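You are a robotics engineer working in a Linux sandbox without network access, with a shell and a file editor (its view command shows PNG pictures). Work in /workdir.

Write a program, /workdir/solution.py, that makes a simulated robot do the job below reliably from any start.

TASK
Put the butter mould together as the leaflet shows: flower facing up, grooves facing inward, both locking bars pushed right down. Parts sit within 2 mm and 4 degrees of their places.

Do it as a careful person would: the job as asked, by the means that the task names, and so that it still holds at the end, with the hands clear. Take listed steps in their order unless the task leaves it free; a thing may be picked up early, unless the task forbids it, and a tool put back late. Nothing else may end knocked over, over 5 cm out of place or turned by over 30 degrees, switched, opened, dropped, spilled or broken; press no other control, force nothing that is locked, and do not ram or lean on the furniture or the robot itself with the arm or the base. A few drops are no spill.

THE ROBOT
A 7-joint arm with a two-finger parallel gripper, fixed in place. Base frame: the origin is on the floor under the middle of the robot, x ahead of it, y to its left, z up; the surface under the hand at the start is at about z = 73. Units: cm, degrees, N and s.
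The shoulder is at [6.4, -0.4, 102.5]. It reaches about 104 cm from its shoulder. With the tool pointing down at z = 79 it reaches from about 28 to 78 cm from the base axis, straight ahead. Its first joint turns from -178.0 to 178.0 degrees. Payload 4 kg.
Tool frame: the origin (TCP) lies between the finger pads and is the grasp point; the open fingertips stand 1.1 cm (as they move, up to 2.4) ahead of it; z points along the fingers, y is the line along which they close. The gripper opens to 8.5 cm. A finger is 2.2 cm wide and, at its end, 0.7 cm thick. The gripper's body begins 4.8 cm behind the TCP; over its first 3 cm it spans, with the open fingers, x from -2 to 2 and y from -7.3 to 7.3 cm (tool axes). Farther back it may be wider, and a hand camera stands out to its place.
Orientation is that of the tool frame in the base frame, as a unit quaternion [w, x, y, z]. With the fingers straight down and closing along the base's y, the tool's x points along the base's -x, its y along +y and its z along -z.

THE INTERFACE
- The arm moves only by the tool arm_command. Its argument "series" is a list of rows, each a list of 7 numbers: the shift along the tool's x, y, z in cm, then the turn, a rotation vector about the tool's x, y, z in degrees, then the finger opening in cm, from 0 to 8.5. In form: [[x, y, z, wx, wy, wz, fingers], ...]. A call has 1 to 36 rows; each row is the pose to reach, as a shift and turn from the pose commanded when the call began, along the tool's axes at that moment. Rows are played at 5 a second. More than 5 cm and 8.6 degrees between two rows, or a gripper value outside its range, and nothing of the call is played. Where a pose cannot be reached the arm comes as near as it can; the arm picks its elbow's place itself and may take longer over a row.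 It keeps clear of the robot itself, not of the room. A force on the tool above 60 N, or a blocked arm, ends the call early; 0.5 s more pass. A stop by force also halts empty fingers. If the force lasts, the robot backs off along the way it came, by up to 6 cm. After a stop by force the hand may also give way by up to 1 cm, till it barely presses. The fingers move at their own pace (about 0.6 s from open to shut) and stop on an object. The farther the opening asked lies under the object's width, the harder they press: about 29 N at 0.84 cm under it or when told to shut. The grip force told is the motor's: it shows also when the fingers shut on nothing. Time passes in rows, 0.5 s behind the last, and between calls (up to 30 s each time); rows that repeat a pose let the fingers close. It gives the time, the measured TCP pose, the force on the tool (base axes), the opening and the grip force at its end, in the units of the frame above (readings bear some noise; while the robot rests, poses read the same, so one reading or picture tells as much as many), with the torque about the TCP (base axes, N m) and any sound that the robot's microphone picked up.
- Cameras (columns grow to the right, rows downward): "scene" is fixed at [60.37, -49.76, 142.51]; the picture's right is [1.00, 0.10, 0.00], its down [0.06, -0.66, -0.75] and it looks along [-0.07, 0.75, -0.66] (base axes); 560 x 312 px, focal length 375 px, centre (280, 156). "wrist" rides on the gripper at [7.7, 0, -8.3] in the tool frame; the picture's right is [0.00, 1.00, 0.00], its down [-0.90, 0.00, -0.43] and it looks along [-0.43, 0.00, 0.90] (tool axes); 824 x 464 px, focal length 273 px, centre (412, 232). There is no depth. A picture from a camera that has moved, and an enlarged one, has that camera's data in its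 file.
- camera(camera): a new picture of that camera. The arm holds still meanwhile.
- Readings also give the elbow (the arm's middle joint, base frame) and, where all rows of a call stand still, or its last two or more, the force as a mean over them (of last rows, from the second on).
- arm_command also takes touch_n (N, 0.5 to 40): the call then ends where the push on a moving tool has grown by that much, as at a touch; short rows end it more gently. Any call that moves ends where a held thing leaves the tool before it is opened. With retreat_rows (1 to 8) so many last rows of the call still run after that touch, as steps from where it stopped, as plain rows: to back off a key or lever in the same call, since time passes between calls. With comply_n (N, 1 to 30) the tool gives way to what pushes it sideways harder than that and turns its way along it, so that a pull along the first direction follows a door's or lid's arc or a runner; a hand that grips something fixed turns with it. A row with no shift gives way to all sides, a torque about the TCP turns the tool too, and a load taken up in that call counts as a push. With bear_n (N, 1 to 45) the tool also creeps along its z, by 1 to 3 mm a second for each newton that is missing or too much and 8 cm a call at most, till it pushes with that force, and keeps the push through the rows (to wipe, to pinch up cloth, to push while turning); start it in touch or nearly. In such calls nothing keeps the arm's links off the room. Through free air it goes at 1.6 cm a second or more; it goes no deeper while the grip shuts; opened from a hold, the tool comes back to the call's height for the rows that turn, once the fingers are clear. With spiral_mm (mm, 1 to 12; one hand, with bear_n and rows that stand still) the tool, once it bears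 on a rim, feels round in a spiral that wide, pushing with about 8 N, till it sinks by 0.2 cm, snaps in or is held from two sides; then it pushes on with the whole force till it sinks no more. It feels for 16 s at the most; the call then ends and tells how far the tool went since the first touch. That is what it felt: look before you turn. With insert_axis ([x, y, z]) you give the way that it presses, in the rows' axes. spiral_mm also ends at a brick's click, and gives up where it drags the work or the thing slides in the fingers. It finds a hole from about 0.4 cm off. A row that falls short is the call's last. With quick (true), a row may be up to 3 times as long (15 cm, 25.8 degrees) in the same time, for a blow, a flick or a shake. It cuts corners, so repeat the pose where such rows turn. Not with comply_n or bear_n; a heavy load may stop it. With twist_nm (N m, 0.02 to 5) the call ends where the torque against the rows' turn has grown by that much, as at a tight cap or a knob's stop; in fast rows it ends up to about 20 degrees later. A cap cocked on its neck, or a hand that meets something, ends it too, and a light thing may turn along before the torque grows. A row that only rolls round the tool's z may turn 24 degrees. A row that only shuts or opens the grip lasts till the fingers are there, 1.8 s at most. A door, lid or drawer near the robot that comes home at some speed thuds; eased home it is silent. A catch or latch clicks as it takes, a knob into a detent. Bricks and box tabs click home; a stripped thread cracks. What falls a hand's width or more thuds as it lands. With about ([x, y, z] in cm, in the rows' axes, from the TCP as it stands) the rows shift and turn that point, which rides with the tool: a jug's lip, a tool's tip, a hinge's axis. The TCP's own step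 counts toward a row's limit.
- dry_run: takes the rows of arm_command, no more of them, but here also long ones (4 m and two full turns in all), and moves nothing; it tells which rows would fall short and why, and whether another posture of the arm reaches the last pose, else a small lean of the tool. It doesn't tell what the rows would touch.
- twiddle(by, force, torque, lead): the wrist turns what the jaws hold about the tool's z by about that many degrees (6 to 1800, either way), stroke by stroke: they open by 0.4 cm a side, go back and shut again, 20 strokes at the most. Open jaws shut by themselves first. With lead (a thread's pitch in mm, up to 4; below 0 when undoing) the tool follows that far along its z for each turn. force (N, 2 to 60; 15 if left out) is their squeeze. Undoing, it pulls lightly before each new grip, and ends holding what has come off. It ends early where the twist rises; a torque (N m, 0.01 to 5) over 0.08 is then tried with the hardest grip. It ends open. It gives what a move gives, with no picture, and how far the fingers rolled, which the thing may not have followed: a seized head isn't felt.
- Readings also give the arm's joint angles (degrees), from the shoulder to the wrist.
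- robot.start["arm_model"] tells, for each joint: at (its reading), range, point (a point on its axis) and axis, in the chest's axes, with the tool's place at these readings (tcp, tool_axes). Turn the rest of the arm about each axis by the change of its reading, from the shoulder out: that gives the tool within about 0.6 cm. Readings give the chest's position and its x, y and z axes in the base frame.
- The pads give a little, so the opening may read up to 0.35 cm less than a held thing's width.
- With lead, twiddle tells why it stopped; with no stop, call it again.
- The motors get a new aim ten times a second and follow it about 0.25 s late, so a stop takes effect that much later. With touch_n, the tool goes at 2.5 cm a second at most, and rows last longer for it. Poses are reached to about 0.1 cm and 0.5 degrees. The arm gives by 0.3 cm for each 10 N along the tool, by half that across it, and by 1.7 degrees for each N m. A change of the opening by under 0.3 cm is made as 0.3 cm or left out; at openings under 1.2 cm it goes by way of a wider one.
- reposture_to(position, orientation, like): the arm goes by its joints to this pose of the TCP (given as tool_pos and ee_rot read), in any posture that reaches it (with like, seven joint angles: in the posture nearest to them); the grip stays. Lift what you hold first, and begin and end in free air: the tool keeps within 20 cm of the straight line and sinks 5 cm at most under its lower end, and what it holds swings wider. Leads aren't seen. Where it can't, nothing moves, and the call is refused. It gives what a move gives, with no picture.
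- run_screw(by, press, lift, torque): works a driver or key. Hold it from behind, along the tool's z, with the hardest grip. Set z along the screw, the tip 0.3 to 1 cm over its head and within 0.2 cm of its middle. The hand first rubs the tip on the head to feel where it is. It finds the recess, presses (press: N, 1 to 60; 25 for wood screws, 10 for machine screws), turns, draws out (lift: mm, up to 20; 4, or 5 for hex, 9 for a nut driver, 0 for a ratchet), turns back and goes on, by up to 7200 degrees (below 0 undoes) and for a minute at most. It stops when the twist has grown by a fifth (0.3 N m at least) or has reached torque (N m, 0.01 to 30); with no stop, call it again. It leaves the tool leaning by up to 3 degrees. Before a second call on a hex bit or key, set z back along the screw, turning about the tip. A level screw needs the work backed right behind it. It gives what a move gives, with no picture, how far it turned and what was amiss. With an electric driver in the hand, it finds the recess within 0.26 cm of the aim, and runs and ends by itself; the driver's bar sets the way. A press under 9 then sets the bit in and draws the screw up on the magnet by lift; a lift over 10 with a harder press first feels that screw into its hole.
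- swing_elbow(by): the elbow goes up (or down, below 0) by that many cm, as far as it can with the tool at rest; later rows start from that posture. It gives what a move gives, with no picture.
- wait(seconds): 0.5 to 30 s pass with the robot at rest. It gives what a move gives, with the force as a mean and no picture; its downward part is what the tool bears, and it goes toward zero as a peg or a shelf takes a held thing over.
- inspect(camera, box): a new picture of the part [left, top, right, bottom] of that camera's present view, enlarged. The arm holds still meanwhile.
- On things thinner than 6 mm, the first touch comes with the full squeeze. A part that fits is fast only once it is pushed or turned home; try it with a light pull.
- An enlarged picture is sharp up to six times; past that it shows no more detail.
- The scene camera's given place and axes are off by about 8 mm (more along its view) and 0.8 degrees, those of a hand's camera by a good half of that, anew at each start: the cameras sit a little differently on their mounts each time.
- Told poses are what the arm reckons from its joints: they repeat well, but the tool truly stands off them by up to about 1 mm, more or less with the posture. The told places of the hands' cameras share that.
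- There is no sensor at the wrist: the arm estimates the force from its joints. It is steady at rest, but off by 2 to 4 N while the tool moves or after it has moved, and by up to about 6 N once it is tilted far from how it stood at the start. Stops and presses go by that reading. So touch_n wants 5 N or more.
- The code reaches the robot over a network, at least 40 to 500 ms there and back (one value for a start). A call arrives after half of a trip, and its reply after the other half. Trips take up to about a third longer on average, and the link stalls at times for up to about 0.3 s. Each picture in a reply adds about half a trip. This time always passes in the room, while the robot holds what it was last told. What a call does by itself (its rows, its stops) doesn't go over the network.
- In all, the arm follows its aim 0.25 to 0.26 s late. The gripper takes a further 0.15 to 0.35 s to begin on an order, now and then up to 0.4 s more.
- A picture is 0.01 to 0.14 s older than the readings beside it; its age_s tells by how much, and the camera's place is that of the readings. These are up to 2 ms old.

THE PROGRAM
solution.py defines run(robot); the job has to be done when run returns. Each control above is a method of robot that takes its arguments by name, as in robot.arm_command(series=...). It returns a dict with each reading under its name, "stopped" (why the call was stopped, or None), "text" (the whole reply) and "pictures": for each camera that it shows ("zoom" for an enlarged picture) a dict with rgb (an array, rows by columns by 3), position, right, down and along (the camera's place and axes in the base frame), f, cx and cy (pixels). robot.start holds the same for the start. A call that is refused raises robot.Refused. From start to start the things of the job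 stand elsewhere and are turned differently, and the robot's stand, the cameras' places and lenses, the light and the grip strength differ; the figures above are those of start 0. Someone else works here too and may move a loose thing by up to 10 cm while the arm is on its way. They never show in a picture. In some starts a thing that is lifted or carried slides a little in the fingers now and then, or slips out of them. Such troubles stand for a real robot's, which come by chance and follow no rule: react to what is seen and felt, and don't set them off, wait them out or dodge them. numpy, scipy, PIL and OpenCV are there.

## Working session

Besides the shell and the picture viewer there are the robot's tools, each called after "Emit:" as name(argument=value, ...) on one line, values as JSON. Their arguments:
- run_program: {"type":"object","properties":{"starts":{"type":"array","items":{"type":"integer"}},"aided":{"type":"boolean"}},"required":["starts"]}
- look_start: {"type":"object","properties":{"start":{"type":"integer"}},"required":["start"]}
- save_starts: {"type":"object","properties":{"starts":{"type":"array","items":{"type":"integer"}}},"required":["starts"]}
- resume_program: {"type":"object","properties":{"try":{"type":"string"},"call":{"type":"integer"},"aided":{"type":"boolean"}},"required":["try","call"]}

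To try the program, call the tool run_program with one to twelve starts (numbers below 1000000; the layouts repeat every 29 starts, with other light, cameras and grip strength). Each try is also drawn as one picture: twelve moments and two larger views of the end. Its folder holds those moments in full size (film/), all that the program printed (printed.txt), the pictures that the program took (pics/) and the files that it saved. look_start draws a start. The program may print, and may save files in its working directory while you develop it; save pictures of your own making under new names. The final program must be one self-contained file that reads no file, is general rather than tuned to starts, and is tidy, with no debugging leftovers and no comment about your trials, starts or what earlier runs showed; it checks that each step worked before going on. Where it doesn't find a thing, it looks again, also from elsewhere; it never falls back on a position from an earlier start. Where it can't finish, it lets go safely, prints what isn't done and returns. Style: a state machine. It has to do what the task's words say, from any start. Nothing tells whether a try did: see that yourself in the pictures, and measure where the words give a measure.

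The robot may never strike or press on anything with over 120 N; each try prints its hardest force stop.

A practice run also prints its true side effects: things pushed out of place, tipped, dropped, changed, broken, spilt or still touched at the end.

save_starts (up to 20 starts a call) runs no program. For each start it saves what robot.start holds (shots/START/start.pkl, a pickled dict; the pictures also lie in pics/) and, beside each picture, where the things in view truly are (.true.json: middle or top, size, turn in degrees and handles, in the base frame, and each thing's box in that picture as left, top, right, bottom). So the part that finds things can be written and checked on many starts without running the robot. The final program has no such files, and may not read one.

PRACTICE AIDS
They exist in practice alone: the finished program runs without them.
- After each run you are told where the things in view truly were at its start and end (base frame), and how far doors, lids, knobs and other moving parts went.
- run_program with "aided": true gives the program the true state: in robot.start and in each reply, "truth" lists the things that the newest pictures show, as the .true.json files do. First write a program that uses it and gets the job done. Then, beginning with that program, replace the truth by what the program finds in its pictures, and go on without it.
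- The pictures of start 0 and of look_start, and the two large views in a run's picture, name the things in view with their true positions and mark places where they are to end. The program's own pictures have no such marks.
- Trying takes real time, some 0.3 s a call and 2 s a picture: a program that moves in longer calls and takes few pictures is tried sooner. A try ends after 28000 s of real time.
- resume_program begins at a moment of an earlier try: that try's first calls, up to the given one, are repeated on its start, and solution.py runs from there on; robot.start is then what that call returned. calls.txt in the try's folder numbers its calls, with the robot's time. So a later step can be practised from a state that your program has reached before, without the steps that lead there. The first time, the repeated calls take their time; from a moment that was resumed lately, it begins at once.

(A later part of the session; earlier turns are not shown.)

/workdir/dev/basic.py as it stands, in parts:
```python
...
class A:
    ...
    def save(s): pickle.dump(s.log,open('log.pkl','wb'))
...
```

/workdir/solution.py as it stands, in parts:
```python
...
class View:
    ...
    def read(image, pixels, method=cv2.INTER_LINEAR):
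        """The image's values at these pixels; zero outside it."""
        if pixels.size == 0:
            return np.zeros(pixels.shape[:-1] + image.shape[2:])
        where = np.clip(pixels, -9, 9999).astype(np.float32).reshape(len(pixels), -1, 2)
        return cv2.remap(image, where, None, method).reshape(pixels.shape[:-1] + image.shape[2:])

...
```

View /workdir/pics/end036.png

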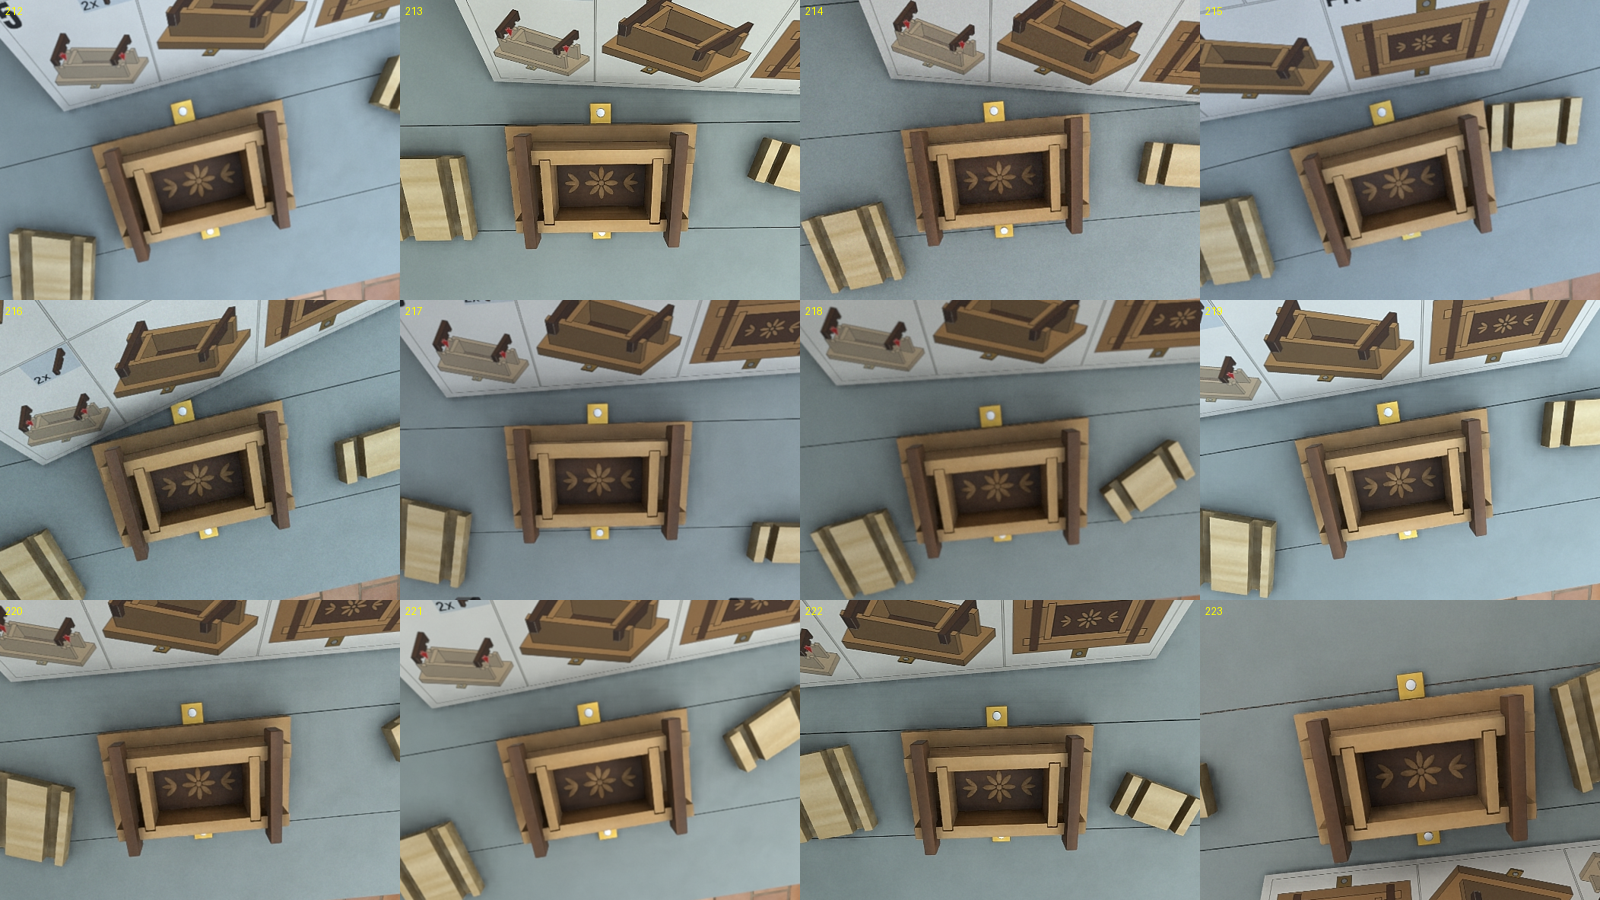

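Emit:
run_program(starts=[224,225,226,227,228,229,230,231,232,233,234,239])

```text
start 224: the program ran to its end; ended at 316 s after 158 calls; force stops 0; side effects: none; picture: runs/037_start224/film.png
truly, at the start (base frame, cm): carved flower block middle [69.1, 6.5, 74.1], turned 92.0 degrees; long grooved board middle [34.5, 44.9, 77.4], turned -133.0 degrees; short end board middle [72.2, 22.6, 76.9], turned -52.0 degrees; dark locking bar middle [46.9, 25.7, 74.5], turned 102.0 degrees; long grooved board middle [38.8, 40.8, 77.4], turned 47.0 degrees; short end board middle [75.8, 17.8, 76.9], turned -52.0 degrees; dark locking bar middle [61.8, 22.1, 74.5], turned 113.0 degrees; slotted end rest middle [74.0, 20.2, 74.2], turned -52.0 degrees
truly, at the end (base frame, cm): carved flower block middle [57.6, 35.0, 75.7], turned -45.0 degrees; long grooved board middle [60.1, 37.5, 77.8], turned 135.0 degrees; short end board middle [53.8, 38.9, 78.3], turned -45.0 degrees; dark locking bar middle [52.4, 40.2, 80.9], turned 135.0 degrees; long grooved board middle [55.2, 32.5, 77.8], turned -45.0 degrees; short end board middle [61.6, 31.2, 78.3], turned -45.0 degrees; dark locking bar middle [62.9, 29.8, 80.9], turned 135.0 degrees; leaflet middle [68.4, 52.3, 86.3], turned -48.0 degrees; slotted side rest middle [36.7, 42.8, 74.2], turned -43.0 degrees; slotted end rest middle [73.9, 20.3, 74.2], turned -54.0 degrees
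The butter mould is put together.

start 225: the program ran to its end; ended at 308 s after 157 calls; force stops 0; side effects: none; picture: runs/037_start225/film.png
truly, at the start (base frame, cm): carved flower block middle [71.0, -0.5, 74.1], turned -82.0 degrees; long grooved board middle [34.6, 42.6, 77.4], turned -128.0 degrees; short end board middle [74.1, 17.2, 76.9], turned -45.0 degrees; dark locking bar middle [43.1, 29.4, 74.5], turned -18.0 degrees; long grooved board middle [39.3, 38.9, 77.4], turned 52.0 degrees; short end board middle [78.3, 12.9, 76.9], turned -45.0 degrees; dark locking bar middle [56.3, 9.2, 74.5], turned 177.0 degrees; slotted end rest middle [76.2, 15.1, 74.2], turned -45.0 degrees
truly, at the end (base frame, cm): carved flower block middle [57.6, 27.9, 75.7], turned -45.0 degrees; long grooved board middle [60.1, 30.4, 77.8], turned 135.0 degrees; short end board middle [53.8, 31.8, 78.3], turned -45.0 degrees; dark locking bar middle [52.4, 33.2, 80.9], turned -45.0 degrees; long grooved board middle [55.1, 25.5, 77.8], turned -45.0 degrees; short end board middle [61.5, 24.1, 78.3], turned -45.0 degrees; dark locking bar middle [62.9, 22.7, 80.9], turned 135.0 degrees; leaflet middle [78.9, 36.4, 86.3], turned -46.0 degrees; slotted side rest middle [37.0, 40.7, 74.2], turned -38.0 degrees; slotted end rest middle [76.2, 15.1, 74.2], turned -45.0 degrees
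The butter mould is put together.

start 226: the program ran to its end; ended at 335 s after 166 calls; force stops 0; side effects: none; picture: runs/037_start226/film.png
truly, at the start (base frame, cm): carved flower block middle [66.3, 2.7, 74.1], turned -18.0 degrees; long grooved board middle [36.0, 48.4, 77.4], turned -154.0 degrees; short end board middle [68.0, 19.1, 76.9], turned -59.0 degrees; dark locking bar middle [41.0, 32.9, 74.5], turned -17.0 degrees; long grooved board middle [38.6, 43.0, 77.4], turned 26.0 degrees; short end board middle [71.1, 14.0, 76.9], turned -59.0 degrees; dark locking bar middle [48.3, 22.5, 74.5], turned -112.0 degrees; slotted side rest middle [37.3, 45.7, 74.2], turned -64.0 degrees
truly, at the end (base frame, cm): carved flower block middle [54.1, 31.5, 75.7], turned -45.0 degrees; long grooved board middle [56.6, 34.0, 77.8], turned 135.0 degrees; short end board middle [50.3, 35.4, 78.3], turned -45.0 degrees; dark locking bar middle [48.9, 36.7, 80.9], turned -45.0 degrees; long grooved board middle [51.6, 29.0, 77.8], turned -45.0 degrees; short end board middle [58.0, 27.7, 78.3], turned -45.0 degrees; dark locking bar middle [59.3, 26.3, 80.9], turned -45.0 degrees; leaflet middle [72.5, 44.5, 86.3], turned -45.0 degrees; slotted side rest middle [37.3, 45.7, 74.2], turned -64.0 degrees; slotted end rest middle [69.6, 16.4, 74.2], turned -59.0 degrees
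The butter mould is put together.

start 227: the program ran to its end; ended at 328 s after 161 calls; force stops 0; side effects: none; picture: runs/037_start227/film.png
truly, at the start (base frame, cm): carved flower block middle [65.1, 11.4, 74.1], turned -105.0 degrees; long grooved board middle [39.4, 53.8, 77.4], turned -137.0 degrees; short end board middle [75.4, 20.4, 76.9], turned -58.0 degrees; dark locking bar middle [39.6, 36.1, 74.5], turned -7.0 degrees; long grooved board middle [43.5, 49.4, 77.4], turned 43.0 degrees; short end board middle [78.6, 15.3, 76.9], turned -58.0 degrees; dark locking bar middle [49.6, 28.7, 74.5], turned 30.0 degrees; slotted side rest middle [41.5, 51.6, 74.2], turned -47.0 degrees; leaflet middle [74.6, 48.5, 86.3], turned -47.0 degrees
truly, at the end (base frame, cm): carved flower block middle [57.6, 35.0, 75.7], turned 135.0 degrees; long grooved board middle [60.1, 37.5, 77.8], turned 135.0 degrees; short end board middle [53.8, 38.9, 78.3], turned -45.0 degrees; dark locking bar middle [52.4, 40.2, 80.9], turned -45.0 degrees; long grooved board middle [55.2, 32.5, 77.8], turned -45.0 degrees; short end board middle [61.5, 31.2, 78.3], turned -45.0 degrees; dark locking bar middle [62.9, 29.8, 80.9], turned -45.0 degrees; leaflet middle [74.6, 48.5, 86.3], turned -47.0 degrees; slotted side rest middle [41.5, 51.6, 74.2], turned -47.0 degrees; slotted end rest middle [77.0, 17.8, 74.2], turned -58.0 degrees
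The butter mould is put together.

start 228: the program ran to its end; ended at 332 s after 152 calls; force stops 0; side effects: none; picture: runs/037_start228/film.png
truly, at the start (base frame, cm): carved flower block middle [63.2, 5.6, 74.1], turned -121.0 degrees; long grooved board middle [40.4, 41.7, 77.4], turned -123.0 degrees; short end board middle [74.3, 19.6, 76.9], turned -40.0 degrees; dark locking bar middle [43.9, 21.3, 74.5], turned -147.0 degrees; long grooved board middle [45.4, 38.4, 77.4], turned 57.0 degrees; short end board middle [78.9, 15.7, 76.9], turned -40.0 degrees; dark locking bar middle [53.9, 12.4, 74.5], turned -139.0 degrees
truly, at the end (base frame, cm): carved flower block middle [57.6, 28.0, 75.7], turned 135.0 degrees; long grooved board middle [60.1, 30.4, 77.8], turned 135.0 degrees; short end board middle [53.8, 31.8, 78.3], turned -45.0 degrees; dark locking bar middle [62.8, 22.7, 80.9], turned -45.0 degrees; long grooved board middle [55.1, 25.5, 77.8], turned -45.0 degrees; short end board middle [61.5, 24.1, 78.3], turned -45.0 degrees; dark locking bar middle [52.4, 33.2, 80.9], turned -45.0 degrees; leaflet middle [72.1, 44.8, 86.3], turned -45.0 degrees; slotted side rest middle [42.9, 40.0, 74.2], turned -33.0 degrees; slotted end rest middle [76.7, 17.6, 74.2], turned -40.0 degrees
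The butter mould is put together.

start 229: the program ran to its end; ended at 325 s after 152 calls; force stops 0; side effects: none; picture: runs/037_start229/film.png
truly, at the start (base frame, cm): carved flower block middle [65.3, -4.4, 74.1], turned -27.0 degrees; long grooved board middle [40.1, 37.8, 77.4], turned -134.0 degrees; short end board middle [68.8, 13.4, 76.9], turned -77.0 degrees; dark locking bar middle [43.5, 17.8, 74.5], turned 151.0 degrees; long grooved board middle [44.4, 33.6, 77.4], turned 46.0 degrees; short end board middle [70.1, 7.5, 76.9], turned -77.0 degrees; dark locking bar middle [53.7, 8.2, 74.5], turned -110.0 degrees; gold cone disc middle [76.9, -16.1, 76.0], turned -45.0 degrees; slotted end rest middle [69.5, 10.5, 74.2], turned -77.0 degrees; silver cone disc middle [83.1, -10.0, 76.0], turned -45.0 degrees
truly, at the end (base frame, cm): carved flower block middle [54.1, 24.4, 75.7], turned -45.0 degrees; long grooved board middle [56.5, 26.9, 77.8], turned 135.0 degrees; short end board middle [50.2, 28.3, 78.3], turned -45.0 degrees; dark locking bar middle [59.3, 19.2, 80.9], turned 135.0 degrees; long grooved board middle [51.6, 22.0, 77.8], turned -45.0 degrees; short end board middle [58.0, 20.6, 78.3], turned -45.0 degrees; dark locking bar middle [48.8, 29.7, 80.9], turned -45.0 degrees; leaflet middle [68.5, 39.0, 86.3], turned -47.0 degrees; slotted side rest middle [42.2, 35.7, 74.2], turned -44.0 degrees; slotted end rest middle [69.5, 10.5, 74.2], turned -77.0 degrees
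The butter mould is put together.

start 230: the program ran to its end; ended at 314 s after 151 calls; force stops 0; side effects: none; picture: runs/037_start230/film.png
truly, at the start (base frame, cm): carved flower block middle [75.6, 6.5, 74.1], turned -26.0 degrees; long grooved board middle [40.6, 42.0, 77.4], turned -131.0 degrees; short end board middle [77.1, 17.5, 76.9], turned -18.0 degrees; dark locking bar middle [63.3, 14.1, 74.5], turned 84.0 degrees; long grooved board middle [45.1, 38.1, 77.4], turned 49.0 degrees; short end board middle [82.7, 15.6, 76.9], turned -18.0 degrees; dark locking bar middle [57.0, 10.0, 74.5], turned 35.0 degrees; slotted side rest middle [42.8, 40.1, 74.2], turned -41.0 degrees; leaflet middle [78.3, 44.8, 86.3], turned -45.0 degrees
truly, at the end (base frame, cm): carved flower block middle [64.7, 27.9, 75.7], turned -45.0 degrees; long grooved board middle [67.2, 30.4, 77.8], turned 135.0 degrees; short end board middle [60.9, 31.8, 78.3], turned -45.0 degrees; dark locking bar middle [59.5, 33.1, 80.9], turned 135.0 degrees; long grooved board middle [62.2, 25.5, 77.8], turned -45.0 degrees; short end board middle [68.6, 24.1, 78.3], turned -45.0 degrees; dark locking bar middle [69.9, 22.7, 80.9], turned 135.0 degrees; leaflet middle [78.3, 44.8, 86.3], turned -45.0 degrees; slotted end rest middle [79.8, 16.6, 74.2], turned -19.0 degrees; slotted side rest middle [42.9, 40.0, 74.2], turned -41.0 degrees
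The butter mould is put together.

start 231: the program ran to its end; ended at 337 s after 152 calls; force stops 0; side effects: none; picture: runs/037_start231/film.png
truly, at the start (base frame, cm): carved flower block middle [74.2, -1.8, 74.1], turned -51.0 degrees; long grooved board middle [34.9, 41.7, 77.4], turned -136.0 degrees; short end board middle [60.4, 10.5, 76.9], turned -45.0 degrees; dark locking bar middle [44.2, 33.6, 74.5], turned -66.0 degrees; long grooved board middle [39.0, 37.4, 77.4], turned 44.0 degrees; short end board middle [64.6, 6.2, 76.9], turned -45.0 degrees; dark locking bar middle [46.4, 12.3, 74.5], turned -132.0 degrees; gold cone disc middle [76.9, -16.1, 76.0], turned -45.0 degrees
truly, at the end (base frame, cm): carved flower block middle [54.1, 24.4, 75.7], turned -45.0 degrees; long grooved board middle [56.6, 26.9, 77.8], turned 135.0 degrees; short end board middle [50.2, 28.2, 78.3], turned -45.0 degrees; dark locking bar middle [59.4, 19.1, 80.9], turned -45.0 degrees; long grooved board middle [51.6, 21.9, 77.8], turned -45.0 degrees; short end board middle [58.0, 20.5, 78.3], turned -45.0 degrees; dark locking bar middle [48.9, 29.6, 80.9], turned -45.0 degrees; leaflet middle [72.6, 34.3, 86.3], turned -45.0 degrees; slotted end rest middle [62.5, 8.4, 74.2], turned -46.0 degrees; slotted side rest middle [37.0, 39.5, 74.2], turned -46.0 degrees
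The butter mould is put together.

start 232: the program ran to its end; ended at 378 s after 175 calls; force stops 0; side effects: none; picture: runs/037_start232/film.png
truly, at the start (base frame, cm): carved flower block middle [73.1, -3.3, 74.1], turned 144.0 degrees; long grooved board middle [36.3, 40.6, 77.4], turned -129.0 degrees; short end board middle [72.1, 11.8, 76.9], turned -17.0 degrees; dark locking bar middle [41.7, 24.1, 74.5], turned 92.0 degrees; long grooved board middle [40.9, 36.8, 77.4], turned 51.0 degrees; short end board middle [77.9, 10.1, 76.9], turned -17.0 degrees; dark locking bar middle [54.2, 13.3, 74.5], turned 72.0 degrees; slotted side rest middle [38.6, 38.7, 74.2], turned -39.0 degrees; slotted end rest middle [75.0, 11.0, 74.2], turned -17.0 degrees; leaflet middle [77.6, 34.1, 86.3], turned -40.0 degrees
truly, at the end (base frame, cm): carved flower block middle [57.6, 27.9, 75.7], turned 135.0 degrees; long grooved board middle [60.1, 30.5, 77.8], turned 135.0 degrees; short end board middle [53.8, 31.9, 78.3], turned -45.0 degrees; dark locking bar middle [52.4, 33.2, 80.9], turned 135.0 degrees; long grooved board middle [55.1, 25.5, 77.8], turned -45.0 degrees; short end board middle [61.5, 24.1, 78.3], turned -45.0 degrees; dark locking bar middle [62.9, 22.8, 80.9], turned 135.0 degrees; leaflet middle [77.6, 34.1, 86.3], turned -40.0 degrees; slotted side rest middle [38.6, 38.7, 74.2], turned -39.0 degrees; slotted end rest middle [74.7, 11.0, 74.2], turned -17.0 degrees
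carry: the part slipped out of the fingers
The butter mould is put together.

start 233: the program ran to its end; ended at 343 s after 159 calls; force stops 0; side effects: none; picture: runs/037_start233/film.png
truly, at the start (base frame, cm): carved flower block middle [65.6, 6.4, 74.1], turned -21.0 degrees; long grooved board middle [30.4, 52.6, 77.4], turned -126.0 degrees; short end board middle [61.9, 25.9, 76.9], turned -53.0 degrees; dark locking bar middle [36.7, 31.9, 74.5], turned 101.0 degrees; long grooved board middle [35.2, 49.1, 77.4], turned 54.0 degrees; short end board middle [65.5, 21.2, 76.9], turned -53.0 degrees; dark locking bar middle [52.3, 22.4, 74.5], turned 80.0 degrees; slotted side rest middle [32.8, 50.9, 74.2], turned -36.0 degrees; leaflet middle [64.7, 50.2, 86.3], turned -46.0 degrees; slotted end rest middle [63.7, 23.6, 74.2], turned -53.0 degrees
truly, at the end (base frame, cm): carved flower block middle [50.6, 35.0, 75.7], turned -45.0 degrees; long grooved board middle [53.1, 37.5, 77.8], turned 135.0 degrees; short end board middle [46.7, 38.9, 78.3], turned -45.0 degrees; dark locking bar middle [45.3, 40.2, 80.9], turned 134.0 degrees; long grooved board middle [48.1, 32.5, 77.8], turned -45.0 degrees; short end board middle [54.5, 31.1, 78.3], turned -45.0 degrees; dark locking bar middle [55.8, 29.8, 80.9], turned -45.0 degrees; leaflet middle [64.7, 50.2, 86.3], turned -46.0 degrees; slotted end rest middle [63.9, 23.5, 74.2], turned -54.0 degrees; slotted side rest middle [32.8, 50.9, 74.2], turned -37.0 degrees
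The butter mould is put together.

start 234: the program ran to its end; ended at 299 s after 159 calls; force stops 0; side effects: none; picture: runs/037_start234/film.png
truly, at the start (base frame, cm): carved flower block middle [69.7, -4.1, 74.1], turned -39.0 degrees; long grooved board middle [36.9, 42.0, 77.4], turned -153.0 degrees; short end board middle [65.3, 13.2, 76.9], turned -53.0 degrees; dark locking bar middle [44.8, 21.6, 74.5], turned 147.0 degrees; long grooved board middle [39.6, 36.6, 77.4], turned 27.0 degrees; short end board middle [68.9, 8.4, 76.9], turned -53.0 degrees; dark locking bar middle [54.6, 10.4, 74.5], turned -93.0 degrees; slotted side rest middle [38.3, 39.3, 74.2], turned -63.0 degrees; leaflet middle [67.9, 44.6, 86.3], turned -38.0 degrees
truly, at the end (base frame, cm): carved flower block middle [57.6, 28.0, 75.7], turned -45.0 degrees; long grooved board middle [60.1, 30.4, 77.8], turned 135.0 degrees; short end board middle [53.8, 31.9, 78.3], turned -45.0 degrees; dark locking bar middle [62.8, 22.7, 80.9], turned 135.0 degrees; long grooved board middle [55.2, 25.5, 77.8], turned -45.0 degrees; short end board middle [61.5, 24.1, 78.3], turned -45.0 degrees; dark locking bar middle [52.4, 33.2, 80.9], turned -45.0 degrees; leaflet middle [67.9, 44.6, 86.3], turned -38.0 degrees; slotted end rest middle [67.1, 10.8, 74.2], turned -53.0 degrees; slotted side rest middle [38.3, 39.3, 74.2], turned -64.0 degrees
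The butter mould is put together.

start 239: the program ran to its end; ended at 332 s after 152 calls; force stops 0; side effects: none; picture: runs/037_start239/film.png
truly, at the start (base frame, cm): carved flower block middle [70.1, 10.7, 74.1], turned -59.0 degrees; long grooved board middle [40.2, 54.1, 77.4], turned -141.0 degrees; short end board middle [78.9, 22.5, 76.9], turned -54.0 degrees; dark locking bar middle [43.5, 27.2, 74.5], turned -95.0 degrees; long grooved board middle [44.0, 49.4, 77.4], turned 39.0 degrees; short end board middle [82.4, 17.6, 76.9], turned -54.0 degrees; dark locking bar middle [55.5, 21.5, 74.5], turned -124.0 degrees
truly, at the end (base frame, cm): carved flower block middle [57.6, 35.0, 75.7], turned -45.0 degrees; long grooved board middle [60.1, 37.5, 77.8], turned 135.0 degrees; short end board middle [53.8, 38.9, 78.3], turned -45.0 degrees; dark locking bar middle [52.4, 40.2, 80.9], turned -45.0 degrees; long grooved board middle [55.1, 32.5, 77.8], turned -45.0 degrees; short end board middle [61.5, 31.2, 78.3], turned -45.0 degrees; dark locking bar middle [62.8, 29.8, 80.9], turned -45.0 degrees; leaflet middle [74.5, 49.3, 86.3], turned -44.0 degrees; slotted side rest middle [42.1, 51.7, 74.2], turned -51.0 degrees; slotted end rest middle [80.6, 20.1, 74.2], turned -55.0 degrees
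The butter mould is put together.
```

```bash
cd /workdir; python - <<'E'
import re
s=open('dev/endcheck.py').read()
new='''R={
224:"57.6 35.0 75.7 -45 60.1 37.5 77.8 135 53.8 38.9 78.3 -45 52.4 40.2 80.9 135 55.2 32.5 77.8 -45 61.6 31.2 78.3 -45 62.9 29.8 80.9 135",
225:"57.6 27.9 75.7 -45 60.1 30.4 77.8 135 53.8 31.8 78.3 -45 52.4 33.2 80.9 -45 55.1 25.5 77.8 -45 61.5 24.1 78.3 -45 62.9 22.7 80.9 135",
226:"54.1 31.5 75.7 -45 56.6 34.0 77.8 135 50.3 35.4 78.3 -45 48.9 36.7 80.9 -45 51.6 29.0 77.8 -45 58.0 27.7 78.3 -45 59.3 26.3 80.9 -45",
227:"57.6 35.0 75.7 135 60.1 37.5 77.8 135 53.8 38.9 78.3 -45 52.4 40.2 80.9 -45 55.2 32.5 77.8 -45 61.5 31.2 78.3 -45 62.9 29.8 80.9 -45",
228:"57.6 28.0 75.7 135 60.1 30.4 77.8 135 53.8 31.8 78.3 -45 62.8 22.7 80.9 -45 55.1 25.5 77.8 -45 61.5 24.1 78.3 -45 52.4 33.2 80.9 -45",
229:"54.1 24.4 75.7 -45 56.5 26.9 77.8 135 50.2 28.3 78.3 -45 59.3 19.2 80.9 135 51.6 22.0 77.8 -45 58.0 20.6 78.3 -45 48.8 29.7 80.9 -45",
230:"64.7 27.9 75.7 -45 67.2 30.4 77.8 135 60.9 31.8 78.3 -45 59.5 33.1 80.9 135 62.2 25.5 77.8 -45 68.6 24.1 78.3 -45 69.9 22.7 80.9 135",
231:"54.1 24.4 75.7 -45 56.6 26.9 77.8 135 50.2 28.2 78.3 -45 59.4 19.1 80.9 -45 51.6 21.9 77.8 -45 58.0 20.5 78.3 -45 48.9 29.6 80.9 -45",
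232:"57.6 27.9 75.7 135 60.1 30.5 77.8 135 53.8 31.9 78.3 -45 52.4 33.2 80.9 135 55.1 25.5 77.8 -45 61.5 24.1 78.3 -45 62.9 22.8 80.9 135",
233:"50.6 35.0 75.7 -45 53.1 37.5 77.8 135 46.7 38.9 78.3 -45 45.3 40.2 80.9 134 48.1 32.5 77.8 -45 54.5 31.1 78.3 -45 55.8 29.8 80.9 -45",
234:"57.6 28.0 75.7 -45 60.1 30.4 77.8 135 53.8 31.9 78.3 -45 62.8 22.7 80.9 135 55.2 25.5 77.8 -45 61.5 24.1 78.3 -45 52.4 33.2 80.9 -45",
239:"57.6 35.0 75.7 -45 60.1 37.5 77.8 135 53.8 38.9 78.3 -45 52.4 40.2 80.9 -45 55.1 32.5 77.8 -45 61.5 31.2 78.3 -45 62.8 29.8 80.9 -45"}
nom='''
exec(re.sub(r'R=\{.*?\}\nnom=',lambda m:new,s,flags=re.S))
from PIL import Image, ImageDraw
import glob
m=Image.new('RGB',(4*400,3*300))
for k,r in enumerate(sorted(glob.glob('/workdir/runs/037_start*'))):
    i=Image.open(sorted(glob.glob(r+'/pics/*_zoom.png'))[-1]).convert('RGB'); w,h=i.size
    i=i.crop((w//2-h*2//3*0.85,h*0.075,w//2+h*2//3*0.85,h*0.925)).resize((400,300)); ImageDraw.Draw(i).text((5,5),r[-3:],fill='yellow'); m.paste(i,(k%4*400,k//4*300))
m.save('/workdir/pics/end037.png')
E
grep -c slipped runs/03[67]_*/printed.txt | grep -v ':0'; cat runs/03[67]_*/printed.txt | sort | uniq -c; md5sum solution.py runs/036_start212/solution.py runs/037_start239/solution.py
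```

```text
224 worst offset mm 0.9 worst turn 0.0
225 worst offset mm 0.6 worst turn 0.0
226 worst offset mm 0.6 worst turn 0.0
227 worst offset mm 0.5 worst turn 0.0
228 worst offset mm 0.5 worst turn 0.0
229 worst offset mm 0.7 worst turn 0.0
230 worst offset mm 0.6 worst turn 0.0
231 worst offset mm 0.8 worst turn 0.0
232 worst offset mm 0.9 worst turn 0.0
233 worst offset mm 0.7 worst turn 1.0
234 worst offset mm 0.8 worst turn 0.0
239 worst offset mm 0.6 worst turn 0.0
runs/036_start212/printed.txt:2
runs/036_start216/printed.txt:2
runs/036_start217/printed.txt:2
runs/036_start218/printed.txt:1
runs/037_start232/printed.txt:1
     24 The butter mould is put together.
      1 align: the part slipped out of the fingers
      3 carry: the part slipped out of the fingers
      4 grasp: the part slipped out of the fingers
96388d9afdf24c6de79d2d18198803e0  solution.py
96388d9afdf24c6de79d2d18198803e0  runs/036_start212/solution.py
96388d9afdf24c6de79d2d18198803e0  runs/037_start239/solution.py
```

View /workdir/pics/end037.png

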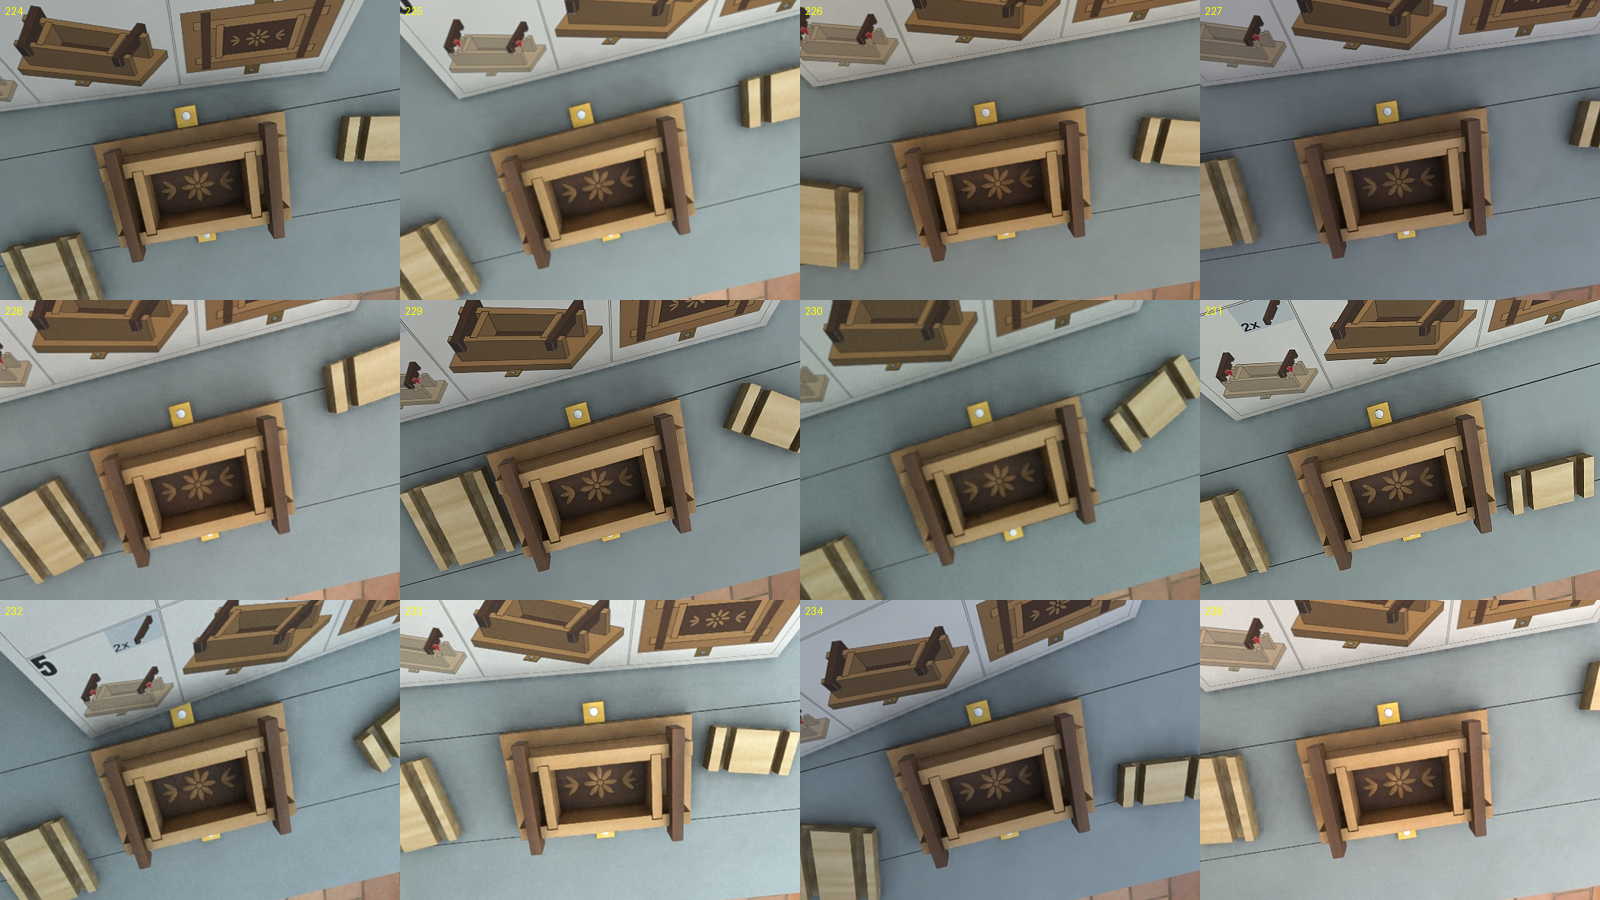

